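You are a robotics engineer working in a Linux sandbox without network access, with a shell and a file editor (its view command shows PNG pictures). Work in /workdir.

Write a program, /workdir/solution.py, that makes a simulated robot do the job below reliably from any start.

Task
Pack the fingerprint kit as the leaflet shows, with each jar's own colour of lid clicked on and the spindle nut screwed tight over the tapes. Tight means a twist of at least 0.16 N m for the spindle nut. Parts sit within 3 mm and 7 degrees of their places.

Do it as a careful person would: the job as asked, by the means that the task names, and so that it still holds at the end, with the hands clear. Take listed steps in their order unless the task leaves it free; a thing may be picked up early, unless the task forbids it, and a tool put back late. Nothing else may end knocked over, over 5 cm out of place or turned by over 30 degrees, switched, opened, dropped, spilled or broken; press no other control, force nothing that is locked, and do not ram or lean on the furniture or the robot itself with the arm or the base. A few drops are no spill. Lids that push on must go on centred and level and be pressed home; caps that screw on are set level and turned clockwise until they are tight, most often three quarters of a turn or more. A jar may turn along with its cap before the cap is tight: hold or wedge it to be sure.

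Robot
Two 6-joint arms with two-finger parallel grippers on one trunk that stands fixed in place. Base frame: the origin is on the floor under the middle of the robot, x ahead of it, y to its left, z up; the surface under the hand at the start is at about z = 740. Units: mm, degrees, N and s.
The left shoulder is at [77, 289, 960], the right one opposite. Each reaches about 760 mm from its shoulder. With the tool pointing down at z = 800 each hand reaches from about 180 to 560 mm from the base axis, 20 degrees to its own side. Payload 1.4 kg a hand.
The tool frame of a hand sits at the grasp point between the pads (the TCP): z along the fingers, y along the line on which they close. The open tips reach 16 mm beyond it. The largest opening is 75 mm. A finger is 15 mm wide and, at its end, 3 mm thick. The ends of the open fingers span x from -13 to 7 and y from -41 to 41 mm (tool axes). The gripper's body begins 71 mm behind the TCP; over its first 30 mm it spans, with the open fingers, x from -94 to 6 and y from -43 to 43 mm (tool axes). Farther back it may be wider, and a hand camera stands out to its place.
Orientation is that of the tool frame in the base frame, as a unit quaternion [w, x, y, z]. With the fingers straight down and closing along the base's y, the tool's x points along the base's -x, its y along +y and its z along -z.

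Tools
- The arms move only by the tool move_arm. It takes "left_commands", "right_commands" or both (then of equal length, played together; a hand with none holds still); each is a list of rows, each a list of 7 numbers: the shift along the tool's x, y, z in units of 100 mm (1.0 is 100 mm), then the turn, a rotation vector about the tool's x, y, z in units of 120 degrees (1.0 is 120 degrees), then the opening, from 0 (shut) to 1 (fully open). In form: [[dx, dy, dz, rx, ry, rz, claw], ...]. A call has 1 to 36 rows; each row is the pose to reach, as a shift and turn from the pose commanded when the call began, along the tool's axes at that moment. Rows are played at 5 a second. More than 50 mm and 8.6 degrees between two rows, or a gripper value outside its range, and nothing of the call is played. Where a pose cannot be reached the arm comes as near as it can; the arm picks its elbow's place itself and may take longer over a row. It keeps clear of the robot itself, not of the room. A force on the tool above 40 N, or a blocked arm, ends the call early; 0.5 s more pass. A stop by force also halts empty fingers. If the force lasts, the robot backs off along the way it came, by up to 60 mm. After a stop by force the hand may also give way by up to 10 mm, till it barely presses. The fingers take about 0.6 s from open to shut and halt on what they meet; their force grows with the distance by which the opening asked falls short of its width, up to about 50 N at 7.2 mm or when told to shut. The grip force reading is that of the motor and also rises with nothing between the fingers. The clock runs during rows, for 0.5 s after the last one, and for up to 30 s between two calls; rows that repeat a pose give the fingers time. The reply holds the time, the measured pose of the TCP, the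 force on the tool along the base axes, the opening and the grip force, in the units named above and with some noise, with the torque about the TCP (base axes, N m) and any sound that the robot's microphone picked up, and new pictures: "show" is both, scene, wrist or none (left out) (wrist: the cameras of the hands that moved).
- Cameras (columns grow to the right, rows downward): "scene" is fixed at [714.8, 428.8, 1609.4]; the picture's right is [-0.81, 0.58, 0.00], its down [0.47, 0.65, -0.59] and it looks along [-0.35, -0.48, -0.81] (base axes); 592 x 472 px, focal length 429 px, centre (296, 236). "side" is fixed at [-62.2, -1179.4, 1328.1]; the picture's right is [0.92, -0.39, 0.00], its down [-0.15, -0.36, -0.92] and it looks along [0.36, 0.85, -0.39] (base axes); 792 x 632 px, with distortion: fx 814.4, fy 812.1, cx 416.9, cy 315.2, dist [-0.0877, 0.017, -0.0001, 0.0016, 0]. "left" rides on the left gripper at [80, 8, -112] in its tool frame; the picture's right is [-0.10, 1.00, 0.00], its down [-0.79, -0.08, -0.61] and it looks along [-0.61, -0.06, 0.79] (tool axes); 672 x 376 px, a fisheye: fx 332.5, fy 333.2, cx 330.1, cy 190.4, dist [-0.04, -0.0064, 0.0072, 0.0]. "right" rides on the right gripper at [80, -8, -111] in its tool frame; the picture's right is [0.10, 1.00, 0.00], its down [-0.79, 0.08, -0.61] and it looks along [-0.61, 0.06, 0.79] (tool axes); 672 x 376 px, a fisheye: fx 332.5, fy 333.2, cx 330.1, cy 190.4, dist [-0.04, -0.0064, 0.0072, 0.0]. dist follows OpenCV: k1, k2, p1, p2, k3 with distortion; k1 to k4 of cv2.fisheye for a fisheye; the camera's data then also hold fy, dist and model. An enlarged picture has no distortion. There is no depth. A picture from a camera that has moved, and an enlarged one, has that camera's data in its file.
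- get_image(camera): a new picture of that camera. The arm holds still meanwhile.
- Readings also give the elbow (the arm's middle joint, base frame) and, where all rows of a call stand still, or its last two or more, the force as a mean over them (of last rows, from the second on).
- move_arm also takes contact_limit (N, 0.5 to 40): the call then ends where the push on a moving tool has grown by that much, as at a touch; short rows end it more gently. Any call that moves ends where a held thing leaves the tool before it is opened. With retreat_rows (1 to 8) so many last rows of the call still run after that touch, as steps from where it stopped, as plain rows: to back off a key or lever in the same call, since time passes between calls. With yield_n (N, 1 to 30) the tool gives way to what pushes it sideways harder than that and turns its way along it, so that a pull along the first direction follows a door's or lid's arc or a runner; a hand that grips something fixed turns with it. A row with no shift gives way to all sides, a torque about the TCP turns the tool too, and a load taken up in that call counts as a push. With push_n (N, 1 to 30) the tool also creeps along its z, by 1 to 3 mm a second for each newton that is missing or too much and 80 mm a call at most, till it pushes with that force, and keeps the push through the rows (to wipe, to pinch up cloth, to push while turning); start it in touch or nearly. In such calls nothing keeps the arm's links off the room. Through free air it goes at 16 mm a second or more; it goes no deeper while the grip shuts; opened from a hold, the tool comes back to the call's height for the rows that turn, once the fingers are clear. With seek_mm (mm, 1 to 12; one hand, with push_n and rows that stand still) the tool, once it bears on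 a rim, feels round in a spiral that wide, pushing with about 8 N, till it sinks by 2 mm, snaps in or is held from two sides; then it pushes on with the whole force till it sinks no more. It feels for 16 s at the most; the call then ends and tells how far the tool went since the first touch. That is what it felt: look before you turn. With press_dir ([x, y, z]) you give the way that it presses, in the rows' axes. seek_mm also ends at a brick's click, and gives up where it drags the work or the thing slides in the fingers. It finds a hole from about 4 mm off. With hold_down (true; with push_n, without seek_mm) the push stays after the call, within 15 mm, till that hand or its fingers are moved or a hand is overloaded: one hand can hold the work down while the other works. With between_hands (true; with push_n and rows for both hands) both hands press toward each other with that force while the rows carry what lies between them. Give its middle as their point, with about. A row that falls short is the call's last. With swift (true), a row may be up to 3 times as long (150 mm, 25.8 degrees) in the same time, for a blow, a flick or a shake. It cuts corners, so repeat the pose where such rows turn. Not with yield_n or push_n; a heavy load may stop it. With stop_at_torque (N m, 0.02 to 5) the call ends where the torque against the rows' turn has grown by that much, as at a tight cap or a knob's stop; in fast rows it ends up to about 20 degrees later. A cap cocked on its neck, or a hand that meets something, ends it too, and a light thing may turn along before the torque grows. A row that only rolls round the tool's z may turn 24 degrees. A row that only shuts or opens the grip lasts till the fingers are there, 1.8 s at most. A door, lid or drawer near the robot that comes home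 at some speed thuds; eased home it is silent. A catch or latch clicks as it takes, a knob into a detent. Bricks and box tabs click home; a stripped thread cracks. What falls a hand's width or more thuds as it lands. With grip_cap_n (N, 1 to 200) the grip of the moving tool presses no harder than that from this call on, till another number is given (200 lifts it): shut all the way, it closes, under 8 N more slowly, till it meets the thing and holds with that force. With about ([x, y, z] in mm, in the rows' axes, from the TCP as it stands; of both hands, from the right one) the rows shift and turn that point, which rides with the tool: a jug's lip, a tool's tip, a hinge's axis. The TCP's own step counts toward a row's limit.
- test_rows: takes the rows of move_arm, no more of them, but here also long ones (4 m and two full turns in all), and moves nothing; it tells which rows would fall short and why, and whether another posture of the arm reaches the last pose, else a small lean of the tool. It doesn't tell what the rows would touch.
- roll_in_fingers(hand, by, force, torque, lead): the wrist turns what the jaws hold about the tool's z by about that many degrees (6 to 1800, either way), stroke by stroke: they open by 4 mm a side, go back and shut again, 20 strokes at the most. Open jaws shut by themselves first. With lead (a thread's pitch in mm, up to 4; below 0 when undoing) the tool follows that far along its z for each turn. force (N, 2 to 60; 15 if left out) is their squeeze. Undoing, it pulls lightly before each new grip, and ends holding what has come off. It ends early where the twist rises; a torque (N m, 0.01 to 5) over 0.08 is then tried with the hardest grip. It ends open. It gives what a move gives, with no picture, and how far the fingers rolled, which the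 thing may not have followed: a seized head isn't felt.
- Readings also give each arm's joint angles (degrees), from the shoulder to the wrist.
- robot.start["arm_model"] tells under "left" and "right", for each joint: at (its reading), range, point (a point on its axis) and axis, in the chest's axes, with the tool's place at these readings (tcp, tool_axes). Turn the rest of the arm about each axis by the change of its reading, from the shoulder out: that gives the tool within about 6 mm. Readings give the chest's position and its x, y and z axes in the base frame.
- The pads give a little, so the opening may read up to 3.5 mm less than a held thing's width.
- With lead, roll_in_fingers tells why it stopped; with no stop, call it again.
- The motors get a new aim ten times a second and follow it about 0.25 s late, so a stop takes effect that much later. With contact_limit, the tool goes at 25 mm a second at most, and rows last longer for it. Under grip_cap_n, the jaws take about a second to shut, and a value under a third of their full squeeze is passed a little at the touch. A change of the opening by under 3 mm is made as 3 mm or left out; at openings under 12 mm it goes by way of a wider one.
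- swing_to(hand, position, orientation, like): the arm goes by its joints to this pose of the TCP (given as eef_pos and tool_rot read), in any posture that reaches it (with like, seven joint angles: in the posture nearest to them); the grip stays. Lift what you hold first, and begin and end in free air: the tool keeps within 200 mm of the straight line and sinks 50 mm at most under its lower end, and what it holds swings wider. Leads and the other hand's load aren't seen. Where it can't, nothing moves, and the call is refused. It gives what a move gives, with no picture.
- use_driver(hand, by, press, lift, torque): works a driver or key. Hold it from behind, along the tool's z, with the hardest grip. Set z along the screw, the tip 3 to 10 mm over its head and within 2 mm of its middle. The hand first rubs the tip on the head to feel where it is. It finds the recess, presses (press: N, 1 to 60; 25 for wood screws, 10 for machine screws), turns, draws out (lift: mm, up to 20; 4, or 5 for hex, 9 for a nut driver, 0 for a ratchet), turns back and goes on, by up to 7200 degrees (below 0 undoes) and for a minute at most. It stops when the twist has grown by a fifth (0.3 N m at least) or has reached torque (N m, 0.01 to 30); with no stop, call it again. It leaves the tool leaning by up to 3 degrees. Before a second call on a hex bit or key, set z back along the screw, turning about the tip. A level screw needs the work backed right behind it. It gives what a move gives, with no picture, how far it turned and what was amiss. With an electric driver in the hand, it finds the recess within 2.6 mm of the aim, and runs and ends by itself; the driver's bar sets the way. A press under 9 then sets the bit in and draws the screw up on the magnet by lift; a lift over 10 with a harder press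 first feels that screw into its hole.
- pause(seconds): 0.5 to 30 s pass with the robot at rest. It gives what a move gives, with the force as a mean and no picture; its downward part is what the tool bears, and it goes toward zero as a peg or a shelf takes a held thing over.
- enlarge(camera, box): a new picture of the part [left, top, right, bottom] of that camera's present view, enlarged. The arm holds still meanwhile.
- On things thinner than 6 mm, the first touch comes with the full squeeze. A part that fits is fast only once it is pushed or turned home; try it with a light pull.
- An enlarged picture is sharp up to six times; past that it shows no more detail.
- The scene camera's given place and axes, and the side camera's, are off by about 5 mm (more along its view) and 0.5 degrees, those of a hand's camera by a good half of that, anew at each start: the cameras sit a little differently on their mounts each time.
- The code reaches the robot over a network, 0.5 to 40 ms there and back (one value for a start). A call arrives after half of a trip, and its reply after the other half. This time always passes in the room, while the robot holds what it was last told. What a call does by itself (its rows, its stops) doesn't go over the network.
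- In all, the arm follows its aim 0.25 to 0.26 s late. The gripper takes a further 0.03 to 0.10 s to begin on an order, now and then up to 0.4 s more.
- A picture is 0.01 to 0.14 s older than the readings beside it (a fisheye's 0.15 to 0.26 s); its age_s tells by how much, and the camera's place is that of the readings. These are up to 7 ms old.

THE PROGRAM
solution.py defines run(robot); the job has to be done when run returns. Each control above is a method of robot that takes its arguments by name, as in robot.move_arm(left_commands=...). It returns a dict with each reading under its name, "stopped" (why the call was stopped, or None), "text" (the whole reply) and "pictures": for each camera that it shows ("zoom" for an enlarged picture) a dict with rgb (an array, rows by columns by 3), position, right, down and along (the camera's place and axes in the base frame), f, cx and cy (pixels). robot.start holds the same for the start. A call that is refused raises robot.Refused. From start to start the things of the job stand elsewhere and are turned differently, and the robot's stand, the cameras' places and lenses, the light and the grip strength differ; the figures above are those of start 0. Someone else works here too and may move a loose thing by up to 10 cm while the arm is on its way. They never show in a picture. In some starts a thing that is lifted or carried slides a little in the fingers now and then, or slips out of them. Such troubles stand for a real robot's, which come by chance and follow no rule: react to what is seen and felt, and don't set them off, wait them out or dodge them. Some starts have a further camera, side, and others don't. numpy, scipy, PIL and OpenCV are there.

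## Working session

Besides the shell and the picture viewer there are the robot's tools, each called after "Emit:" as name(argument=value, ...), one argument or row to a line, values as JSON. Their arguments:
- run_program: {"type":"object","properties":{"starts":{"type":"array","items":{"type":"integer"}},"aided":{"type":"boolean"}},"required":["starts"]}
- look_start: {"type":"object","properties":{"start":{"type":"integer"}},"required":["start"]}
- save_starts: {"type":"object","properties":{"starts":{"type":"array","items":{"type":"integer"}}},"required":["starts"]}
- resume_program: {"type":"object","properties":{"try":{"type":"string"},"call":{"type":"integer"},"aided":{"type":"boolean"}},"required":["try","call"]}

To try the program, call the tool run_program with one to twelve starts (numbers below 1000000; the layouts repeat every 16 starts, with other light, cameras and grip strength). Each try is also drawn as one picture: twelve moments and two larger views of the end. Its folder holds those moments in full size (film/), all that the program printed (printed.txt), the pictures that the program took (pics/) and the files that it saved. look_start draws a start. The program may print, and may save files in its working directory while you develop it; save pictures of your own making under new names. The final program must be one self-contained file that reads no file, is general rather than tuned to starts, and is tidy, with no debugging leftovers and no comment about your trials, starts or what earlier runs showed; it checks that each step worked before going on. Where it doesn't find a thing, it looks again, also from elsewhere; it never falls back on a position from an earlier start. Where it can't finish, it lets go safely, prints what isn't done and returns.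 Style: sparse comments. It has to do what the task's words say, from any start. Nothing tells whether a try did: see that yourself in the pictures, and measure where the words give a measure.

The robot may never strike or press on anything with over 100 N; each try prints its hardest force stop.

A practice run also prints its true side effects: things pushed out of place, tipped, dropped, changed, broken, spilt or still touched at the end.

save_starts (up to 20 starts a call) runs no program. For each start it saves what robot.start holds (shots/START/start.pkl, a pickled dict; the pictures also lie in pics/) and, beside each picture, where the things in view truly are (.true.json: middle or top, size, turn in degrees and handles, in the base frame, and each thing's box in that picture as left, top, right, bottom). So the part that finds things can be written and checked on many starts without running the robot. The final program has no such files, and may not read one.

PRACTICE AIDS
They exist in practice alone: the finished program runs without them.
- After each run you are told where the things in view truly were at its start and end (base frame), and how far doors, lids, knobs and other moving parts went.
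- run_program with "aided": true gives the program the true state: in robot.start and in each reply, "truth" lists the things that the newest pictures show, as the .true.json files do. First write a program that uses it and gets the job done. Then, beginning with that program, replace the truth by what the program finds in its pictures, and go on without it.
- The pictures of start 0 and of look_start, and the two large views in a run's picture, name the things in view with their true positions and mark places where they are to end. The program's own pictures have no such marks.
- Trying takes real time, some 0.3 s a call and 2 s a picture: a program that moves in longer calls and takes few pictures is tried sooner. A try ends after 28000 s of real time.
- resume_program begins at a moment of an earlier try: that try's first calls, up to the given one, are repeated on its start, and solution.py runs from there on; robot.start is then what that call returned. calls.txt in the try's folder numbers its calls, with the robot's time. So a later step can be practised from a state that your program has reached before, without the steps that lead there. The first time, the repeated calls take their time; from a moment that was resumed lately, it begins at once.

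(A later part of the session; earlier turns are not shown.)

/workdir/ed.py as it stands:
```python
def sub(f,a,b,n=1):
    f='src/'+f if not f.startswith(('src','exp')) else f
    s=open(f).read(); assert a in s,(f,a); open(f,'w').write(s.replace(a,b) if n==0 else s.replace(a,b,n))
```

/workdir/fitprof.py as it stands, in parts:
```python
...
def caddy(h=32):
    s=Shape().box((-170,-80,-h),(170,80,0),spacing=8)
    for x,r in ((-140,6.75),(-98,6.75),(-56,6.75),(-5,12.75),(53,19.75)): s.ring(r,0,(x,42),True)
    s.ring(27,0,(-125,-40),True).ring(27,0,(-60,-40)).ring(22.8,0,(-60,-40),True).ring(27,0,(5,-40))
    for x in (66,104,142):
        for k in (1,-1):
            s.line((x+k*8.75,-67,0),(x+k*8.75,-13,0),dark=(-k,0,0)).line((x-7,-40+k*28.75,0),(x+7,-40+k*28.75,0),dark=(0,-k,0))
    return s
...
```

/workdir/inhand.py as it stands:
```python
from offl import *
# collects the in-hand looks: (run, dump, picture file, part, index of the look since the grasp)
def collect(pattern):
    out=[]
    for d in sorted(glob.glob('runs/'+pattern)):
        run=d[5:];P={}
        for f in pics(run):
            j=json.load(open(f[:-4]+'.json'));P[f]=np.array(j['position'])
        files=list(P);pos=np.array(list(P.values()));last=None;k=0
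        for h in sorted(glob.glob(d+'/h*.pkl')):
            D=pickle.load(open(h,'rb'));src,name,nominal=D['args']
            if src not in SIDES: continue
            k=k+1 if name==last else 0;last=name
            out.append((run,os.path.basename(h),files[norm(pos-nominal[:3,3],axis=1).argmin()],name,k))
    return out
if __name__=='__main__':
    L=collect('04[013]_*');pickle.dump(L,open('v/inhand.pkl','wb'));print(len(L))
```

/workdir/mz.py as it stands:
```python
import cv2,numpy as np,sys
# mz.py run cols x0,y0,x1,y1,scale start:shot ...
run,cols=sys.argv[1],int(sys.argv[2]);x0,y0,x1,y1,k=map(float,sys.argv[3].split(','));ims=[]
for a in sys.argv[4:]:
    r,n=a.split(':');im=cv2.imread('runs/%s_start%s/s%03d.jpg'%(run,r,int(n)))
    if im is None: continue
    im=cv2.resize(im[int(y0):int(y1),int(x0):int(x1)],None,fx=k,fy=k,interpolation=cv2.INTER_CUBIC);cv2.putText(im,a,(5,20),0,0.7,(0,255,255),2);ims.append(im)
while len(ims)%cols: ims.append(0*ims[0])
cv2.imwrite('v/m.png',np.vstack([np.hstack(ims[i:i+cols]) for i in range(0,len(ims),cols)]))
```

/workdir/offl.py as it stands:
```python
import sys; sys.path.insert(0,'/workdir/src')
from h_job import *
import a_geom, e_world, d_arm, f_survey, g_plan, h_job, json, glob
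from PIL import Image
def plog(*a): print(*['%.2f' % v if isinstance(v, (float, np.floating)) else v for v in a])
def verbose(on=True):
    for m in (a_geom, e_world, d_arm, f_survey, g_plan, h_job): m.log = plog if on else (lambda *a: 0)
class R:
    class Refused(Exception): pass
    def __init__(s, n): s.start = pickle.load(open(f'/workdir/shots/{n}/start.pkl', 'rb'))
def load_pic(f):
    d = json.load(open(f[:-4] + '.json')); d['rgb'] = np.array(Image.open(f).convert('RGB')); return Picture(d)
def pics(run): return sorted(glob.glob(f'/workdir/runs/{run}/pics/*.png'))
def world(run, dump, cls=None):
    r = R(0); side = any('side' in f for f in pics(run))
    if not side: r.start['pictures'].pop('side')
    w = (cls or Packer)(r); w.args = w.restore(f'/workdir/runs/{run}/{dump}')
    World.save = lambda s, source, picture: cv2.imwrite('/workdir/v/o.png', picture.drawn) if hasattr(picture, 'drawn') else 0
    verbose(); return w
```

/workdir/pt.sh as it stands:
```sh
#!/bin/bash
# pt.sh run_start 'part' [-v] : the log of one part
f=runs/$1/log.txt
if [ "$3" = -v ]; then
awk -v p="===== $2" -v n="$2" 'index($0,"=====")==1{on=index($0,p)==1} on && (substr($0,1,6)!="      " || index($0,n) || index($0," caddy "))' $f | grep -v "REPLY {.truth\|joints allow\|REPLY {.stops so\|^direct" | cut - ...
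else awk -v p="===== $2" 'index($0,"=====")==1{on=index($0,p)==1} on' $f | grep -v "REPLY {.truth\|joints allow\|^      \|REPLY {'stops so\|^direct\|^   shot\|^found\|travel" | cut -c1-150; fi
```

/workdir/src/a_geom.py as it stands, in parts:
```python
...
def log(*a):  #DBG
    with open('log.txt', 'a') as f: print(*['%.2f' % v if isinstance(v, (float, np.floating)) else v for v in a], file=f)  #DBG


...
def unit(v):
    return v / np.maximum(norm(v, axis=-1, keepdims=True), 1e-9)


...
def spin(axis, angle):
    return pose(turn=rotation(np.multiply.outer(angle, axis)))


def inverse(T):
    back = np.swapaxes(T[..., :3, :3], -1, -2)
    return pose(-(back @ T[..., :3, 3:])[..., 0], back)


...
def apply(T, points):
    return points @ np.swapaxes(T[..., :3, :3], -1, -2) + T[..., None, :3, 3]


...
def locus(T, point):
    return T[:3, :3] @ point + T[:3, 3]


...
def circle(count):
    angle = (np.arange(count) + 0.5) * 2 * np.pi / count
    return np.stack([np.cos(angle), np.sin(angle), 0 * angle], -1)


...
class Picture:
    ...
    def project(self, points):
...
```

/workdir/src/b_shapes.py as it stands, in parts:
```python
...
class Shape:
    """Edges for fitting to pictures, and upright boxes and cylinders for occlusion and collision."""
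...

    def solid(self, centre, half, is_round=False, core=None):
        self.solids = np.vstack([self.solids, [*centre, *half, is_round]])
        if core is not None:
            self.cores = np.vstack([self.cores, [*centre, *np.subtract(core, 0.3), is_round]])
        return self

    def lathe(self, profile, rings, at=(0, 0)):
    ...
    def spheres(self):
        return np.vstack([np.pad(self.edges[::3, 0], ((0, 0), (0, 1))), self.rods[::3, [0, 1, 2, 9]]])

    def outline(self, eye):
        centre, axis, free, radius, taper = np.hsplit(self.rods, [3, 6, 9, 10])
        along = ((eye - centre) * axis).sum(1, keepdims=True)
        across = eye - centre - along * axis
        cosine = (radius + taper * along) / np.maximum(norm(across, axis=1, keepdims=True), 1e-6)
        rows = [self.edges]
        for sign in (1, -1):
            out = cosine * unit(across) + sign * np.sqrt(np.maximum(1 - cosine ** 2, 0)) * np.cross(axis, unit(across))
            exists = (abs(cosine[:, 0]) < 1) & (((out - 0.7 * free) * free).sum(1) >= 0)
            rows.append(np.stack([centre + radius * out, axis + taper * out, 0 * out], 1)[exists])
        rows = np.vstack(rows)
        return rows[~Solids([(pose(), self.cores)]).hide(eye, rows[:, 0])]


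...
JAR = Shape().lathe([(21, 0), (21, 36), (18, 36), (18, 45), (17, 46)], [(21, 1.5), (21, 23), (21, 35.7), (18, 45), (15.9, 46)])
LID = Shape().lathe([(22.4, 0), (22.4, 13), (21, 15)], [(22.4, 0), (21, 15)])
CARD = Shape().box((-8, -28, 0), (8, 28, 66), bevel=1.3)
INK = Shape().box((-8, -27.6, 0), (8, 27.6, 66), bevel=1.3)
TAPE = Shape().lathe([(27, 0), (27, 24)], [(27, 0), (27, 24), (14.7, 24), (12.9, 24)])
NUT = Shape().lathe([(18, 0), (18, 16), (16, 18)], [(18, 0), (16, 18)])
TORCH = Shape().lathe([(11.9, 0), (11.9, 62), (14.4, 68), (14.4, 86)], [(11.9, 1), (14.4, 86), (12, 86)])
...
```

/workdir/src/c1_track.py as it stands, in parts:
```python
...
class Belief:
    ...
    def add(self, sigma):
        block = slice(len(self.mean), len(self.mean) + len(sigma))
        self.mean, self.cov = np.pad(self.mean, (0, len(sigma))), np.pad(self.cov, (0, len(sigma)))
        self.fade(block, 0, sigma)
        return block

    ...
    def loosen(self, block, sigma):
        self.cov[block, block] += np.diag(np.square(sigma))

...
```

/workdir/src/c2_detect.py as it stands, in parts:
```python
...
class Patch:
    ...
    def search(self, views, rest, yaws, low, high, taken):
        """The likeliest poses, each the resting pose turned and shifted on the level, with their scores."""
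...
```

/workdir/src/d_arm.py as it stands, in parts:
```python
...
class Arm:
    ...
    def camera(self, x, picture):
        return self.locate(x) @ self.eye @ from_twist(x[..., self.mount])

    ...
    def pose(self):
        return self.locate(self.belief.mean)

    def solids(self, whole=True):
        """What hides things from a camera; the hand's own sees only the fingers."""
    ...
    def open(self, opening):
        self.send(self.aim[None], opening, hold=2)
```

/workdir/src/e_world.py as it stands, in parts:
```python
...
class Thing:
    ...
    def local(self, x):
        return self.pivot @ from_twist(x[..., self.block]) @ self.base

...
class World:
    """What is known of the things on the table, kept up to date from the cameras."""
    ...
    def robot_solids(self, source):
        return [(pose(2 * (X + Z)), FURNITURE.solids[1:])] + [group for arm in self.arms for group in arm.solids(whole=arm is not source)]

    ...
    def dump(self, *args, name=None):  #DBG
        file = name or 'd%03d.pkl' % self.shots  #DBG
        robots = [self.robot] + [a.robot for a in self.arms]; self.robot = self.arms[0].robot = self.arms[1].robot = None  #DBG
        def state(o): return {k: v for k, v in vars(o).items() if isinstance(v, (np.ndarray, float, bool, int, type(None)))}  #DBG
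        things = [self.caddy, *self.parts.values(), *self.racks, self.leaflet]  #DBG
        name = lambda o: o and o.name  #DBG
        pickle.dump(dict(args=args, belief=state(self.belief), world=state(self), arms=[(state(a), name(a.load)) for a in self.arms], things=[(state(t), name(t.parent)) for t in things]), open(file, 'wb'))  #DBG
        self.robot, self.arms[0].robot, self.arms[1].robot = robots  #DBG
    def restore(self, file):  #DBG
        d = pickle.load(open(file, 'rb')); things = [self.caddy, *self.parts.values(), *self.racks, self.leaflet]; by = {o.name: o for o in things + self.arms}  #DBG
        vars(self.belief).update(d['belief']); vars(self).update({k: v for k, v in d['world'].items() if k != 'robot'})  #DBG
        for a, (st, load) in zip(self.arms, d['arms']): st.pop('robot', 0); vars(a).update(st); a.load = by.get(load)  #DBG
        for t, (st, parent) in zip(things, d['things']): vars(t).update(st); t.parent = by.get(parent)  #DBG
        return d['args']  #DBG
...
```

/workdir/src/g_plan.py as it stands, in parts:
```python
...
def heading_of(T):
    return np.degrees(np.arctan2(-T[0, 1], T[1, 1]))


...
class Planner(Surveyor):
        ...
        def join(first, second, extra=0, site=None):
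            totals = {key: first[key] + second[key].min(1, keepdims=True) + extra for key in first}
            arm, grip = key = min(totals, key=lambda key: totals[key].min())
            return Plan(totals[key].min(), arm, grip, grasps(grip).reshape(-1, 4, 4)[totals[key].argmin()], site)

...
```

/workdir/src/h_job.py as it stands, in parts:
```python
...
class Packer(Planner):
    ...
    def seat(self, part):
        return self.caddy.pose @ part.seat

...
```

```bash
cd /workdir && cat > t40.py <<'E'
import re,glob,sys,numpy as np
np.set_printoptions(suppress=True,precision=1,linewidth=200)
rows=[]
for d in sorted(glob.glob('runs/%s_start*'%sys.argv[1])):
    part=None;k=0
    for l in open(d+'/log.txt'):
        if l.startswith('====='): part=' '.join(l.split()[1:-1]);k=0
        elif l.startswith('plan'): pitch=float(re.search(r'pitch (-?[\d.]+)',l)[1]);e='width=16' in l;k=0
        elif l.startswith('  bring'): head=float(l.split()[3])
        elif l.startswith('  align'): lean=float(l.split(']')[1].split()[0])
        elif l.startswith('   shot'): shot=int(l.split()[1])
        elif l.startswith('  truth') and 'nut' not in part and part!='red lid':
            t=eval(l[8:l.index(' believed')]);b=[np.array(x.split(),float) for x in re.findall(r'\[([^\]]*)\]',l[l.index('believed'):])]
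            c=[x for x in t if 'caddy' in x[0]];o=[x for x in t if 'caddy' not in x[0]]
            if not c or not o: continue
            o=max(o,key=lambda x:x[1][2]);err=(b[0]-o[1])-(b[1]+[0,0,14]-c[0][1]);h=np.radians(head)
            err=np.array([err[0]*np.cos(h)+err[1]*np.sin(h),-err[0]*np.sin(h)+err[1]*np.cos(h),err[2]])
            rows.append((d[-3:],part,pitch,e,k,shot,err,lean,o[2]));k+=1
for kind in ('jar','lid','card','ink','tape','torch','loupe','brush','wand'):
    R=[r for r in rows if kind in r[1] and r[4]<2];E=np.array([r[6] for r in R])
    print(kind,len(R),'mean',np.median(E,0),'sd',1.48*np.median(abs(E-np.median(E,0)),0))
for r in rows:
    if (abs(r[6]).max()>2.2 or abs(r[7]-r[8])>3.5) and r[4]<8: print(*r)
E
python3 t40.py 050
```

```text
jar 60 mean [ 0.   0.1 -0.1] sd [0.5 0.5 0.5]
lid 42 mean [-0.3  0.   0.6] sd [0.6 0.5 0.6]
card 36 mean [ 0.8 -0.1 -1.6] sd [0.7 0.3 0.7]
ink 18 mean [ 0.7 -0.1 -1.6] sd [0.6 0.7 0.7]
tape 36 mean [0.4 0.1 0.1] sd [0.5 0.4 0.3]
torch 18 mean [ 0.6 -0.  -0. ] sd [0.5 0.4 0.5]
loupe 18 mean [0.1 0.2 0. ] sd [0.3 0.3 0.6]
brush 36 mean [0.2 0.3 0. ] sd [0.7 0.5 0.6]
wand 18 mean [-0.1  0.1  0.1] sd [0.8 0.5 0.4]
120 white cards -5.0 False 1 107 [ 1.6 -0.6 -4.1] 0.45 0
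120 ink box 5.0 False 0 118 [-0.1 -0.1 -2.6] 1.35 1
120 ink box 5.0 False 1 119 [ 0.7 -0.5 -2.2] 0.3 0
120 inner brush 25.0 False 2 179 [ 4.9  0.2 -0.6] 4.69 6
141 white lid 10.0 False 6 68 [-2.3 -0.1 -1.3] 0.38 0
141 ink box 10.0 False 2 94 [ 0.7  0.  -3. ] 0.31 0
141 ink box 10.0 False 3 95 [ 1.3 -0.2 -2.3] 0.16 0
142 torch 30.0 False 0 155 [ 1.9 -0.   2.5] 0.37 1
144 black lid -5.0 False 0 88 [ 0.2 -0.1  3.2] 4.66 179
144 black lid -5.0 False 1 89 [-1.2 -0.7  3.1] 0.83 177
144 black lid -5.0 False 2 90 [ 0.1 -0.8  2.7] 0.4 177
144 black lid -5.0 False 3 91 [-0.5 -1.   3.6] 0.22 177
144 black lid -5.0 False 4 92 [0.2 0.1 2.7] 0.67 178
144 black lid -5.0 False 5 93 [-0.6 -0.4  3.3] 0.97 178
144 black lid -5.0 False 6 94 [-0.1 -0.5  3.3] 0.85 178
144 black lid -5.0 False 7 95 [-0.2 -0.5  3.3] 0.22 177
144 black lid -0.0 False 0 148 [ 0.3 -0.8  3. ] 2.44 180
144 black lid -0.0 False 1 149 [-0.7 -0.6  2.8] 0.14 178
144 black lid -0.0 False 2 150 [-0.3 -0.6  2.7] 0.13 178
144 black lid -0.0 False 3 151 [-0.9 -0.7  2.9] 0.2 178
144 black lid -0.0 False 4 152 [-0.3 -1.   2.7] 0.49 178
144 black lid -0.0 False 5 153 [-0.4 -0.1  2.2] 0.51 178
144 black lid -0.0 False 6 154 [-0.9 -0.6  2.7] 0.27 178
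144 black lid -0.0 False 7 155 [-0.3 -0.1  2.7] 0.04 178
144 black lid 5.0 False 0 208 [-0.9  0.5  2.2] 1.64 180
144 black lid 5.0 False 1 209 [0.  0.8 2.5] 0.32 178
144 black lid 5.0 False 2 210 [-0.9  0.6  1.8] 0.62 179
144 black lid 5.0 False 3 211 [-0.7  0.6  2.1] 0.3 178
144 black lid 5.0 False 4 212 [-0.9  0.5  1.8] 0.46 178
144 black lid 5.0 False 5 213 [-0.2  0.8  1.8] 0.31 179
144 black lid 5.0 False 6 214 [-0.8  0.4  1.7] 0.63 179
144 black lid 5.0 False 7 215 [-0.9  0.5  1.8] 0.28 178
144 white cards 5.0 False 0 253 [ 1.3  0.  -2.6] 1.37 1
144 white cards 5.0 False 1 254 [ 1.6  0.3 -2.8] 0.35 0
149 black jar 52.5 False 0 38 [-2.3 -0.9  0.1] 1.58 1
150 black lid -30.0 False 0 56 [-0.2  1.3  5.5] 0.61 1
150 black lid -30.0 False 1 57 [-0.8  1.2  5.2] 0.98 1
150 black lid -30.0 False 2 58 [0.  0.7 5.7] 0.32 1
150 black lid -30.0 False 3 59 [0.4 1.8 5.7] 11.27 2
150 black lid -30.0 False 4 63 [2.1 0.5 6.9] 1.94 10
150 black lid -30.0 False 5 64 [ 1.3 -0.1  5.8] 0.35 10
150 black lid -30.0 False 6 65 [1.6 0.5 6.1] 0.53 3
150 black lid -30.0 False 7 66 [ 1.4 -0.2  7. ] 0.74 3
151 white cards -0.0 False 1 107 [ 1.8 -0.1 -2.3] 0.26 0
151 ink box 20.0 False 2 120 [ 1.5  0.6 -2.5] 0.55 1
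```

```bash
cd /workdir && ./pt.sh 050_start150 'black lid' -v | grep -v truth | head -48; ./pt.sh 050_start139 'spindle nut' -v | grep -v truth | head -40
```

```text
===== black lid 55.46
plan black lid 11.79 left Grip(width=44.8, tips=2.5, heading=None) pitch -30.00 heading 36.00 site None q [-17.98  36.82 130.96  40.24  80. 
  travel left [208.69 301.52 799.35] via 0.00 899.35 360.00 room 1.02
      left caddy ok share 0.97 n 160 of 168 sur 1.05 [ 0.13  0.75  0.6   0.07 -0.05  0.05]
      left black lid ok share 0.76 n 31 of 41 sur 0.57 [-0.01  0.12  0.14  0.01  0.01 -0.01]
   shot 53 t 225.10
    lower [-1.93 -0.59  1.34] dq [ 0.36  4.04  0.39 -4.73 -0.67  0.  ] err [-0.09  0.13 -0.15 -0.38 -0.07 -0.03]
      left caddy ok share 1.00 n 110 of 114 sur 1.76 [ 0.23  0.21  0.73  0.01 -0.08  0.02]
      left black lid ok share 0.76 n 31 of 41 sur 1.09 [ 0.08  0.01  0.15  0.03  0.01 -0.01]
   shot 54 t 227.00
    lower [-0.66 -0.06  1.24] dq [-0.22  4.87 -0.29 -5.01  0.    0.  ] err [ 0.03  0.01  0.12 -0.45 -0.    0.07]
  off [ 1.06  0.31 -0.79 -0.2   0.27  0.55]
  gripped 43.20
      left caddy ok share 0.98 n 145 of 145 sur 1.25 [-0.21  0.34 -0.45 -0.02  0.04  0.05]
      left black lid ok share 0.66 n 23 of 33 sur 3.36 [-1.41 -0.17  1.88 -0.13 -0.21  0.03]
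    DOUBT black lid left share 0.66 0.74 merit 12.00 16.63 [-1.75 -0.28  2.31 -0.88  1.35  0.02]
   shot 55 t 232.30
  in hand [-0.79  0.4   1.35 -0.6   0.95  0.39] 42.80
  bring 1 1.36 3.65 [25.5  56.03 74.2  74.92 74.66 27.72]
  travel left [334.86 101.07 839.6 ] via 0.00 913.01 280.00 room 1.04
      left caddy ok share 0.91 n 403 of 441 sur 2.44 [-0.19 -0.81 -0.57 -0.2   0.15  0.13]
      left black lid NO share 0.47 n 19 of 34 sur 2.75 [-1.03 -0.49  0.96 -1.8   3.77  0.03]
    DOUBT black lid left share 0.47 0.65 merit 4.63 9.71 [-0.43 -0.35  3.1   0.25 -0.42 -0.  ]
   shot 56 t 238.90
  align [ 0.54 -0.57 38.97] 0.61 +- [0.37 0.29 0.38 1.35 1.67 0.89] force [-4.7  2.4  2.6]
    lower [-1.13  0.22 -0.01] dq [-0.42  2.16  0.17 -1.72  0.    0.  ] err [-0.03 -0.22  0.18 -0.36  0.03  0.07]
      left caddy ok share 0.90 n 396 of 443 sur 1.52 [-0.11  0.02  0.4   0.02 -0.   -0.  ]
      left black lid ok share 0.67 n 24 of 36 sur 0.96 [-0.18  0.01  0.17 -0.21  0.44  0.  ]
   shot 57 t 241.00
  align [-0.4  -1.25 22.74] 0.98 +- [0.32 0.26 0.3  1.19 1.44 0.89] force [-6.2  2.1  1.1]
    lower [-2.78  0.7   2.22] dq [ 0.    0.29  1.32 -2.52  0.    0.  ] err [-0.14 -0.05  0.1  -0.9   0.09 -0.04]
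    lower [-1.19  0.15  2.23] dq [-0.09  0.85  0.66 -1.49  0.    0.  ] err [-0.01 -0.02  0.27 -0.73  0.05  0.01]
    lower [-1.78  0.45  1.88] dq [ 0.25  1.01  0.55 -1.68  0.    0.  ] err [ 0.06  0.15 -0.11 -0.47  0.05 -0.02]
    lower [-1.55  0.25  2.12] dq [-0.1   0.68  0.95 -1.76  0.    0.  ] err [-0.02  0.35 -0.29 -0.25 -0.   -0.01]
  crept 7 15.12 [ 0.32 -3.39  6.14] force 8.00
  crept 2 6.14 [ 0.37 -3.65  6.26] force 7.40
  RIM
      left caddy ok share 0.91 n 405 of 447 sur 0.83 [ 0.12  0.03  0.06  0.06  0.01 -0.03]
      left black lid ok share 0.60 n 21 of 35 sur 0.51 [ 0.07  0.07  0.08  0.31 -0.39  0.  ]
   shot 58 t 258.90
  align [ 0.22  0.64 33.22] 0.32 +- [0.3  0.25 0.29 1.13 1.34 0.89] force [ 1.6  0.  -3. ]
    lower [ 1.05 -0.09  0.22] dq [ 0.02  1.13  0.74 -1.79  0.    0.  ] err [ 0.05  0.36 -0.31  0.49 -0.06  0.05]
      left caddy ok share 0.90 n 409 of 454 sur 2.28 [-0.46 -0.7  -0.22 -0.13  0.1  -0.02]
      left black lid NO share 0.53 n 19 of 36 sur 1.57 [-0.08  0.05 -0.03  0.2  -0.54  0.  ]
    DOUBT black lid left share 0.53 0.64 merit 9.16 10.96 [ 1.3   1.35  0.24  6.33 -8.5  -0.04]
   shot 59 t 260.80
  align [ 0.19  3.45 23.32] 11.27 +- [0.54 0.42 0.31 1.99 2.54 1.53] force [-0.3  0.3  1.2]
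      scene caddy ok share 0.90 n 89 of 99 sur 1.99 [ 0.17 -0.06 -0.09  0.01  0.01  0.  ]
===== spindle nut 89.68
plan spindle nut 8.01 right Grip(width=36, tips=4, heading=None) pitch -25.00 heading 24.00 site None q [ 24.59  33.72 130.65  38.81  89.44 
  travel right [ 202.14 -238.47  802.79] via 0.00 902.79 800.00 room 1.02
      right spindle nut ok share 0.75 n 42 of 56 sur 0.92 [ 0.01  0.4   0.02  0.08 -0.   -0.02]
   shot 138 t 687.00
    lower [ 0.38  0.24 -0.24] dq [ 0.15  3.73  0.88 -4.84  0.    0.  ] err [ 0.01 -0.3   0.27 -0.16  0.04 -0.  ]
      right spindle nut ok share 0.77 n 43 of 56 sur 2.27 [-0.12  0.45 -0.01  0.07  0.01 -0.05]
   shot 139 t 688.80
    lower [-0.14 -0.35  0.55] dq [ 0.08  4.61  0.6  -5.39  0.    0.  ] err [ 0.07  0.03  0.05 -0.2  -0.02 -0.06]
  off [ 0.45 -0.22 -0.39  0.23  0.12 -0.19]
  gripped 34.00
      right spindle nut ok share 0.62 n 31 of 49 sur 2.45 [ 0.12  0.03  1.61 -0.67  0.32 -0.  ]
    DOUBT spindle nut right share 0.62 0.68 merit 12.23 14.11 [0.12 0.02 3.57 0.24 0.29 0.  ]
   shot 140 t 694.50
  in hand [-0.3  -0.17  4.04  0.24  0.29 -0.28] 34.00
  bring 1 9.36 -57.60 [ 49.11  55.08  63.03  51.87  65.42 106.59]
  travel right [328.9  160.25 876.81] via 0.00 812.90 440.00 room 1.10
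      right caddy ok share 0.87 n 77 of 82 sur 1.74 [ 0.56  0.73 -0.    0.07 -0.04  0.11]
      right spindle nut ok share 0.74 n 39 of 53 sur 0.86 [-0.09 -0.02 -0.03 -0.09 -0.16 -0.  ]
   shot 141 t 701.60
  align [-0.62  0.81 37.44] 0.25 +- [0.11 0.11 0.28 0.3  0.3  0.73] force [-6.9 -7.4 -0.4]
    lower [0.73 0.15 0.48] dq [-0.04  0.59  1.87 -2.78  0.    0.  ] err [ 0.03 -0.39  0.94 -0.8  -0.09  0.04]
      right caddy ok share 0.85 n 68 of 80 sur 3.60 [-1.06  0.2  -0.11  0.05  0.19 -0.08]
      right spindle nut ok share 0.70 n 35 of 50 sur 0.72 [-0.02  0.01  0.08 -0.15  0.05 -0.  ]
   shot 142 t 703.60
  align [ 0.91 -0.66 25.93] 0.21 +- [0.1  0.1  0.25 0.26 0.28 0.74] force [-2.6 -2.8  1.8]
    lower [ 0.26 -0.07 -1.01] dq [-0.04  0.08  2.41 -2.68  0.    0.  ] err [ 0.07 -0.17  0.1   0.01  0.   -0.1 ]
  crept 7 13.99 [0.3  0.96 7.79] force 6.20
  first stroke 5
      right caddy ok share 0.93 n 83 of 85 sur 1.24 [-0.28  0.61  0.01  0.08  0.07  0.03]
      right spindle nut ok share 0.66 n 37 of 56 sur 2.47 [ 0.59  1.31  1.85  0.64  0.01 -0.  ]
    DOUBT spindle nut right share 0.66 0.91 merit 13.98 14.09 [-0.63 -0.14 11.44  0.25 -2.92 -0.  ]
   shot 143 t 712.60
  seated True False [ 1.04  1.52 20.34] 2.44 caddy [370.99  40.59 773.99]
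strokes 13.76 left pitch -0.00 heading 69.48 192.00
  travel right [ 206.6  -398.09 1043.81] via 0.00 916.79 800.00 room 1.14
  travel left [324.56 165.39 908.33] via 0.00 908.33 800.00 room 1.78
      left caddy ok share 0.81 n 107 of 100 sur 1.55 [-0.46  0.48  0.29  0.09  0.1   0.05]
      left spindle nut NO share 0.30 n 19 of 64 sur 4.72 [ 2.7   0.64 -1.98  2.01 -8.99  0.02]
    DOUBT spindle nut left share 0.30 0.47 merit -12.28 -0.43 [ 8.55 -0.91 -0.84 -1.45 -5.2   0.02]
```

```bash
cd /workdir && python3 mz.py 050 3 350,100,700,400,1.8 150:54 150:55 150:56 139:139 139:140 139:142
```

```text
(no output)
```

View /workdir/v/m.png

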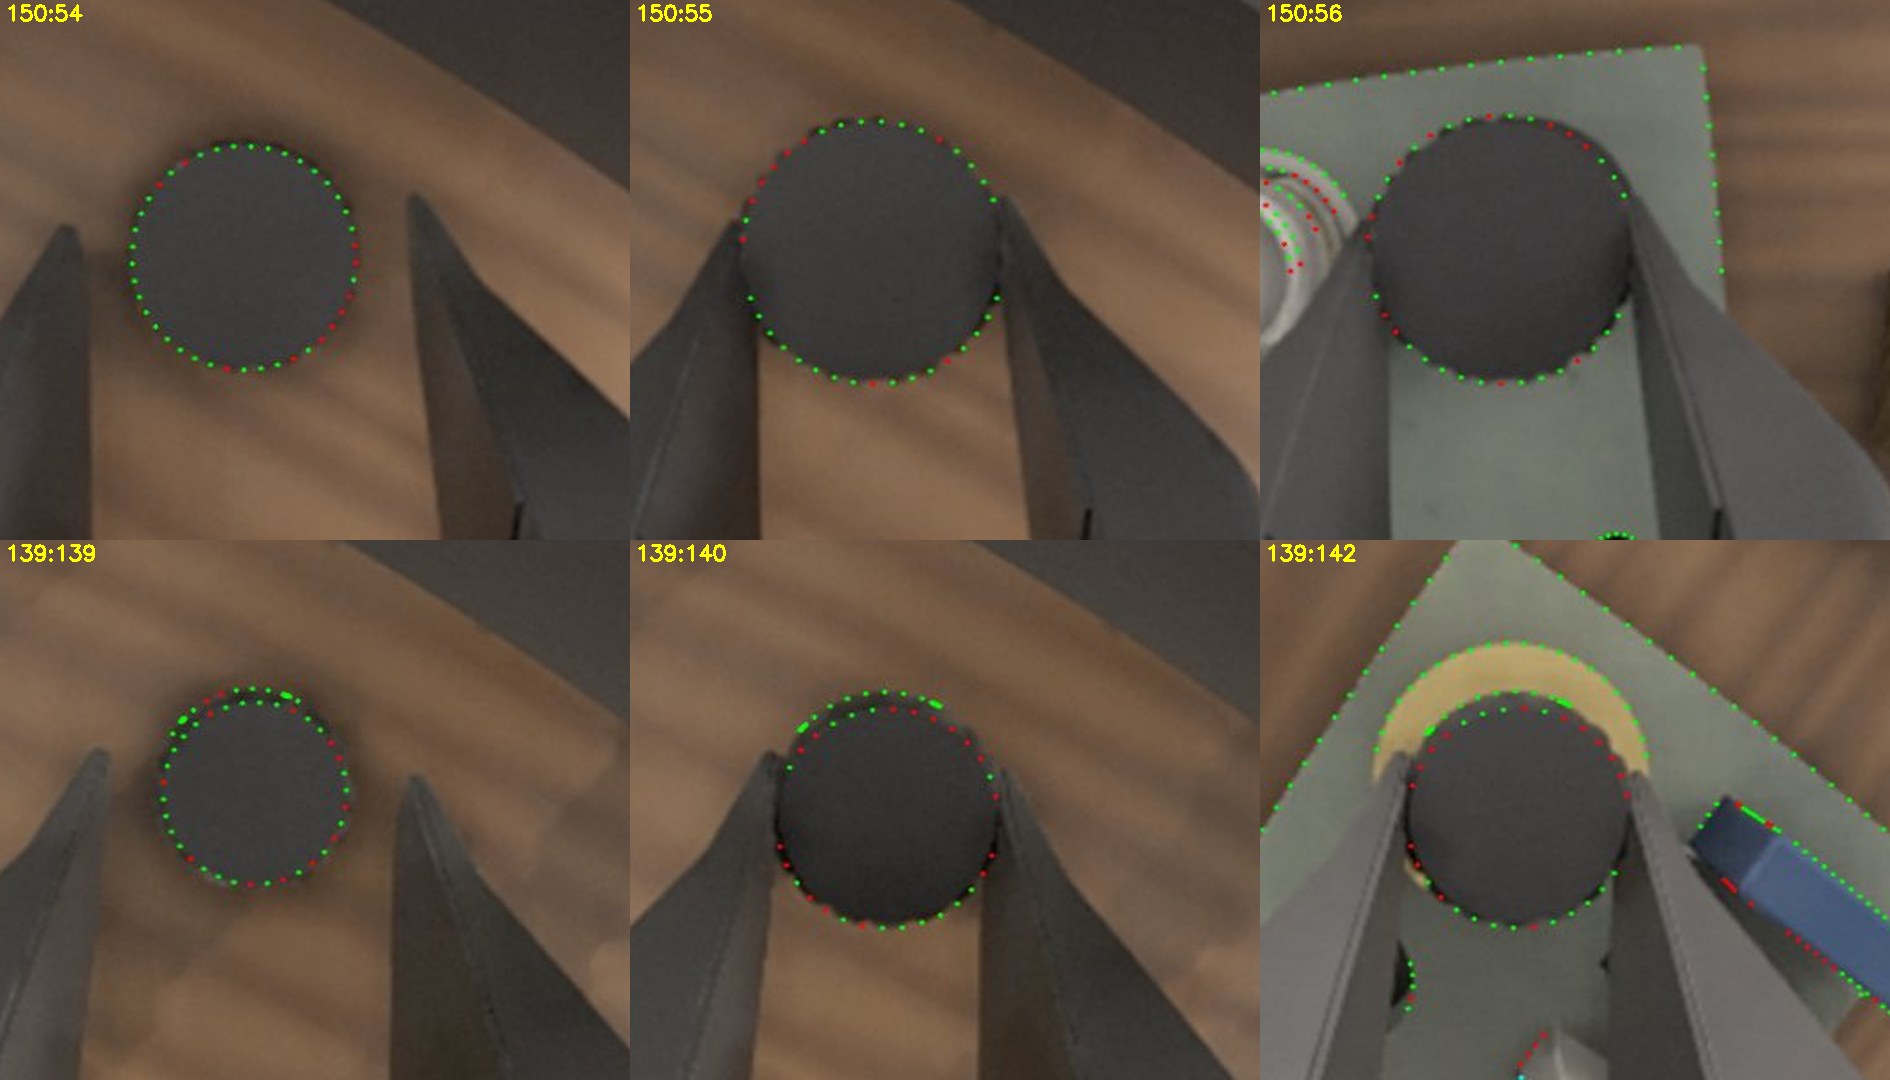

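```bash
cd /workdir
cat > bench.py <<'E'
from offl import *
from inhand import collect
import sys
if not os.path.exists('v/in050.pkl'): pickle.dump(collect('050_*'),open('v/in050.pkl','wb'))
L=pickle.load(open('v/in050.pkl','rb'))
W=Packer(R(0));World.save=lambda *a:0;World.dump=lambda *a,**k:0;verbose(False)
W1=R(0);W1.start['pictures'].pop('side');W1=Packer(W1)
os.chdir('/tmp')
def load(run,h,f):
    d=pickle.load(open(f'/workdir/runs/{run}/{h}','rb'));w=W if len(d['belief']['mean'])==len(W.belief.mean) else W1
    args=w.restore(f'/workdir/runs/{run}/{h}');arm=next(a for a in w.arms if a.name==args[0])
    return w,arm,w.parts[args[1]],load_pic(f)
def truth_of(w,part):
    t=list(w.truth);c=[x for x in t if 'caddy' in x['name']]
    if not c or norm(part.pose[:2,3]-w.seat(part)[:2,3])>12 or part.name in('red lid','spindle nut'): return
    top=part.shape.solids[:,2]+part.shape.solids[:,5]
    o=[x for x in t if 'caddy' not in x['name'] and norm(np.array(x['centre'])[:2]-part.pose[:2,3])<15]
    if not o: return
    o=max(o,key=lambda x:x['centre'][2])
    if o['tilt']>90: return
    return np.array(o['centre'])+w.caddy.pose[:3,3]+[0,0,14]-c[0]['centre'],o['size'][2],o['tilt']
def inhand_err(w,arm,part,T):
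    tr=truth_of(w,part)
    if tr is None: return np.full(3,np.nan)
    return spin(Z,-heading_of(arm.pose))[:3,:3]@(locus(T,tr[1]/2*Z)-tr[0])
def pitch_of(arm,part): return np.degrees(np.arcsin(-inverse(part.local(arm.belief.mean))[2,0]))
E
cat > t41.py <<'E'
from bench import *
# pure measurement bias of the in-hand fit, by kind and pitch
kinds=sys.argv[1:];rows=[]
for run,h,f,name,k in L:
    if k not in (1,2) or not any(x in name for x in kinds): continue
    w,arm,part,pic=load(run,h,f)
    e0=inhand_err(w,arm,part,part.pose)
    if np.isnan(e0[0]): continue
    w.belief.loosen(part.block,[2,.3,2,.3,1.5,.3])
    fit,rel=w.fit(arm,pic,part,w.robot_solids(arm))
    T=arm.camera(w.belief.mean,pic)@fit.pose
    rows.append((name.split()[-1]+('f' if part.kind.shape in(CARD,INK) and arm.width<30 else ''),pitch_of(arm,part),inhand_err(w,arm,part,T),fit.share,fit.count))
for kind in sorted({r[0] for r in rows}):
    for lo,hi in((-40,-12),(-12,12),(12,28),(28,70)):
        R_=[r for r in rows if r[0]==kind and lo<r[1]<=hi]
        if R_: E=np.array([r[2] for r in R_]);print(kind,lo,hi,len(R_),'mean',E.mean(0),'sd',E.std(0),'share %.2f min %.2f n %d'%(np.mean([r[3] for r in R_]),min(r[3] for r in R_),np.mean([r[4] for r in R_])))
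E
time python3 t41.py jar lid card ink tape torch loupe brush wand
```

```text
box -12 12 8 mean [ 0.3   0.34 -0.77] sd [1.7  0.47 0.99] share 0.93 min 0.67 n 55
box 12 28 4 mean [ 0.52 -0.08 -0.72] sd [0.69 0.93 0.37] share 0.97 min 0.95 n 50
box 28 70 2 mean [ 1.07  0.13 -0.18] sd [0.66 0.23 0.11] share 0.97 min 0.94 n 36
boxf 28 70 2 mean [ 0.27 -0.99 -0.36] sd [0.1  0.13 0.16] share 0.97 min 0.96 n 72
brush -12 12 12 mean [ 0.74  0.23 -0.42] sd [0.38 0.44 0.65] share 0.76 min 0.71 n 118
brush 12 28 6 mean [ 0.44  0.2  -0.02] sd [0.44 0.33 0.48] share 0.71 min 0.68 n 108
brush 28 70 16 mean [0.09 0.35 0.24] sd [0.7  1.01 0.68] share 0.76 min 0.66 n 98
cards -12 12 19 mean [ 0.88 -0.08 -1.33] sd [0.65 0.47 0.49] share 0.92 min 0.76 n 52
cards 12 28 6 mean [ 0.45 -0.15 -0.38] sd [0.42 0.47 0.33] share 0.93 min 0.86 n 56
cards 28 70 2 mean [ 0.97  0.34 -0.24] sd [0.54 0.01 0.16] share 0.99 min 0.97 n 37
cardsf 28 70 6 mean [-0.44 -0.24  0.62] sd [1.09 0.48 0.44] share 0.78 min 0.71 n 54
jar -40 -12 2 mean [ 0.1  -0.74 -0.11] sd [0.32 0.15 0.01] share 0.77 min 0.75 n 115
jar -12 12 34 mean [-0.07  0.09 -0.35] sd [0.39 0.58 0.6 ] share 0.65 min 0.44 n 91
jar 12 28 6 mean [ 0.56 -0.05  0.2 ] sd [0.39 0.45 0.41] share 0.68 min 0.62 n 91
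jar 28 70 16 mean [-0.13  0.08 -0.09] sd [0.99 0.66 0.5 ] share 0.65 min 0.57 n 85
lid -40 -12 2 mean [-0.55  1.13  5.23] sd [0.19 0.1  0.31] share 0.64 min 0.62 n 23
lid -12 12 18 mean [-0.3   0.11  0.74] sd [0.64 0.4  0.68] share 0.84 min 0.67 n 42
lid 12 28 4 mean [-0.13  0.06  0.44] sd [0.43 0.16 0.42] share 0.92 min 0.90 n 45
lid 28 70 12 mean [-0.33 -0.16  0.14] sd [0.61 0.57 0.7 ] share 0.95 min 0.82 n 50
loupe -12 12 8 mean [ 0.28 -0.    0.32] sd [0.4  0.59 0.43] share 0.90 min 0.87 n 105
loupe 12 28 4 mean [ 0.16  0.19 -0.15] sd [0.06 0.5  0.47] share 0.96 min 0.91 n 101
loupe 28 70 6 mean [ 0.4   0.49 -0.14] sd [0.53 0.22 0.44] share 0.87 min 0.82 n 102
tape -40 -12 4 mean [-0.41 -0.05  0.21] sd [0.32 0.71 0.29] share 0.95 min 0.91 n 111
tape -12 12 17 mean [0.34 0.05 0.17] sd [0.44 0.53 0.35] share 0.92 min 0.88 n 120
tape 12 28 10 mean [0.43 0.01 0.16] sd [0.43 0.61 0.43] share 0.82 min 0.77 n 100
tape 28 70 4 mean [0.33 0.11 0.19] sd [0.15 0.28 0.3 ] share 0.80 min 0.78 n 99
torch -40 -12 2 mean [ 0.45 -0.51  0.2 ] sd [0.18 0.57 0.4 ] share 0.90 min 0.90 n 88
torch -12 12 8 mean [ 0.62 -0.14  0.03] sd [0.36 0.45 0.41] share 0.92 min 0.81 n 94
torch 12 28 2 mean [0.76 0.21 0.  ] sd [0.33 0.07 0.31] share 0.85 min 0.83 n 93
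torch 28 70 6 mean [1.77 0.24 0.03] sd [1.43 0.25 1.19] share 0.82 min 0.77 n 89
wand -12 12 8 mean [-0.56  0.47 -0.7 ] sd [2.42 0.75 2.07] share 0.70 min 0.60 n 53
wand 12 28 4 mean [-1.21  0.26 -0.01] sd [0.79 0.49 0.38] share 0.84 min 0.64 n 45
wand 28 70 6 mean [-0.7   0.17  0.34] sd [0.49 0.27 0.22] share 0.78 min 0.69 n 66
real	0m17.351s
user	0m15.908s
sys	0m0.384s
```

```bash
cd /workdir && python3 - <<'E'
from ed import sub
sub('b_shapes.py', '''    def solid(self, centre, half''', '''    def rim(self, radius, z, bevel):
        out = circle(int(12 + 1.4 * radius))
        rows = np.c_[(radius - bevel) * out + (z - bevel) * Z, np.cross(Z, out), unit(out + Z), 0 * out[:, :2] + [bevel, 0]]
        self.rods = np.vstack([self.rods, rows])
        return self

    def solid(self, centre, half''')
sub('b_shapes.py', '''        rows = [self.edges]
''', '''        rows, ridge = [self.edges], (across * free).sum(1) > 0
''')
sub('b_shapes.py', '''1)[exists])
        rows = np.vstack(rows)
''', '''1)[exists])
            ridge &= ~exists
        rows = np.vstack(rows + [np.stack([centre + radius * free, axis, 0 * free], 1)[ridge]])
''')
sub('b_shapes.py', "LID = Shape().lathe([(22.4, 0), (22.4, 13), (21, 15)], [(22.4, 0), (21, 15)])", "LID = Shape().lathe([(22.4, 0), (22.4, 13), (21, 15)], [(22.4, 0)]).rim(22.4, 15, 2)")
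sub('b_shapes.py', "NUT = Shape().lathe([(18, 0), (18, 16), (16, 18)], [(18, 0), (16, 18)])", "NUT = Shape().lathe([(18, 0), (18, 16), (16, 18)], [(18, 0)]).rim(18, 18, 2)")
E
python3 t41.py lid card ink
```

```text
box -12 12 8 mean [ 0.74  0.22 -1.32] sd [0.44 0.46 0.97] share 0.81 min 0.72 n 61
box 12 28 4 mean [ 0.62 -0.09 -0.9 ] sd [0.7  0.91 0.38] share 0.88 min 0.84 n 60
box 28 70 2 mean [ 1.34  0.12 -0.2 ] sd [0.63 0.23 0.11] share 0.99 min 0.98 n 51
boxf 28 70 2 mean [ 0.16 -1.01 -0.03] sd [0.07 0.14 0.12] share 0.99 min 0.99 n 78
cards -12 12 19 mean [ 0.84 -0.09 -1.18] sd [0.59 0.48 0.62] share 0.76 min 0.61 n 56
cards 12 28 6 mean [ 1.2  -0.02 -0.82] sd [1.65 0.6  0.77] share 0.85 min 0.74 n 65
cards 28 70 2 mean [ 1.43  0.34 -0.54] sd [0.45 0.   0.15] share 0.98 min 0.96 n 51
cardsf 28 70 6 mean [-0.07 -0.23  0.55] sd [1.06 0.49 0.65] share 0.82 min 0.73 n 59
lid -40 -12 2 mean [0.05 1.71 2.76] sd [0.39 0.11 1.97] share 0.50 min 0.47 n 16
lid -12 12 18 mean [-0.58  0.09  0.75] sd [0.51 0.35 0.8 ] share 0.69 min 0.47 n 34
lid 12 28 4 mean [-0.25  0.15  0.72] sd [0.67 0.11 1.  ] share 0.68 min 0.58 n 33
lid 28 70 12 mean [-2.66  0.01  1.21] sd [1.39 0.56 0.57] share 0.73 min 0.63 n 40
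```

```bash
cd /workdir && cat > t42.py <<'E'
from bench import *
ims=[];want=sys.argv[1:];seen=set()
for run,h,f,name,k in L:
    if k!=1 or not any(x in name for x in want): continue
    w,arm,part,pic=load(run,h,f);p=pitch_of(arm,part);key=(name,round(p/20))
    if key in seen: continue
    seen.add(key)
    T=inverse(arm.camera(w.belief.mean,pic))@part.pose;c=pic.project(apply(T,part.shape.spheres[:,:3]));c=((c.min(0)+c.max(0))/2).astype(int);r=55 if 'lid' in name or 'nut' in name else 110
    im=np.pad(pic.rgb,((r,r),(r,r),(0,0)))[c[1]:c[1]+2*r,c[0]:c[0]+2*r,::-1];im=(255*(im/255)**0.65).astype(np.uint8);im=cv2.resize(im,(396,396),interpolation=cv2.INTER_CUBIC)
    cv2.putText(im,'%s %s %.0f'%(run[-3:],name[:9],p),(5,20),0,0.6,(0,255,255),2);ims.append((name,p,im))
ims=[x[2] for x in sorted(ims,key=lambda x:x[:2])][:15]
while len(ims)%5: ims.append(0*ims[0])
cv2.imwrite('/workdir/v/m.png',np.vstack([np.hstack(ims[i:i+5]) for i in range(0,len(ims),5)]))
E
python3 t42.py lid nut
```

```text
(no output)
```

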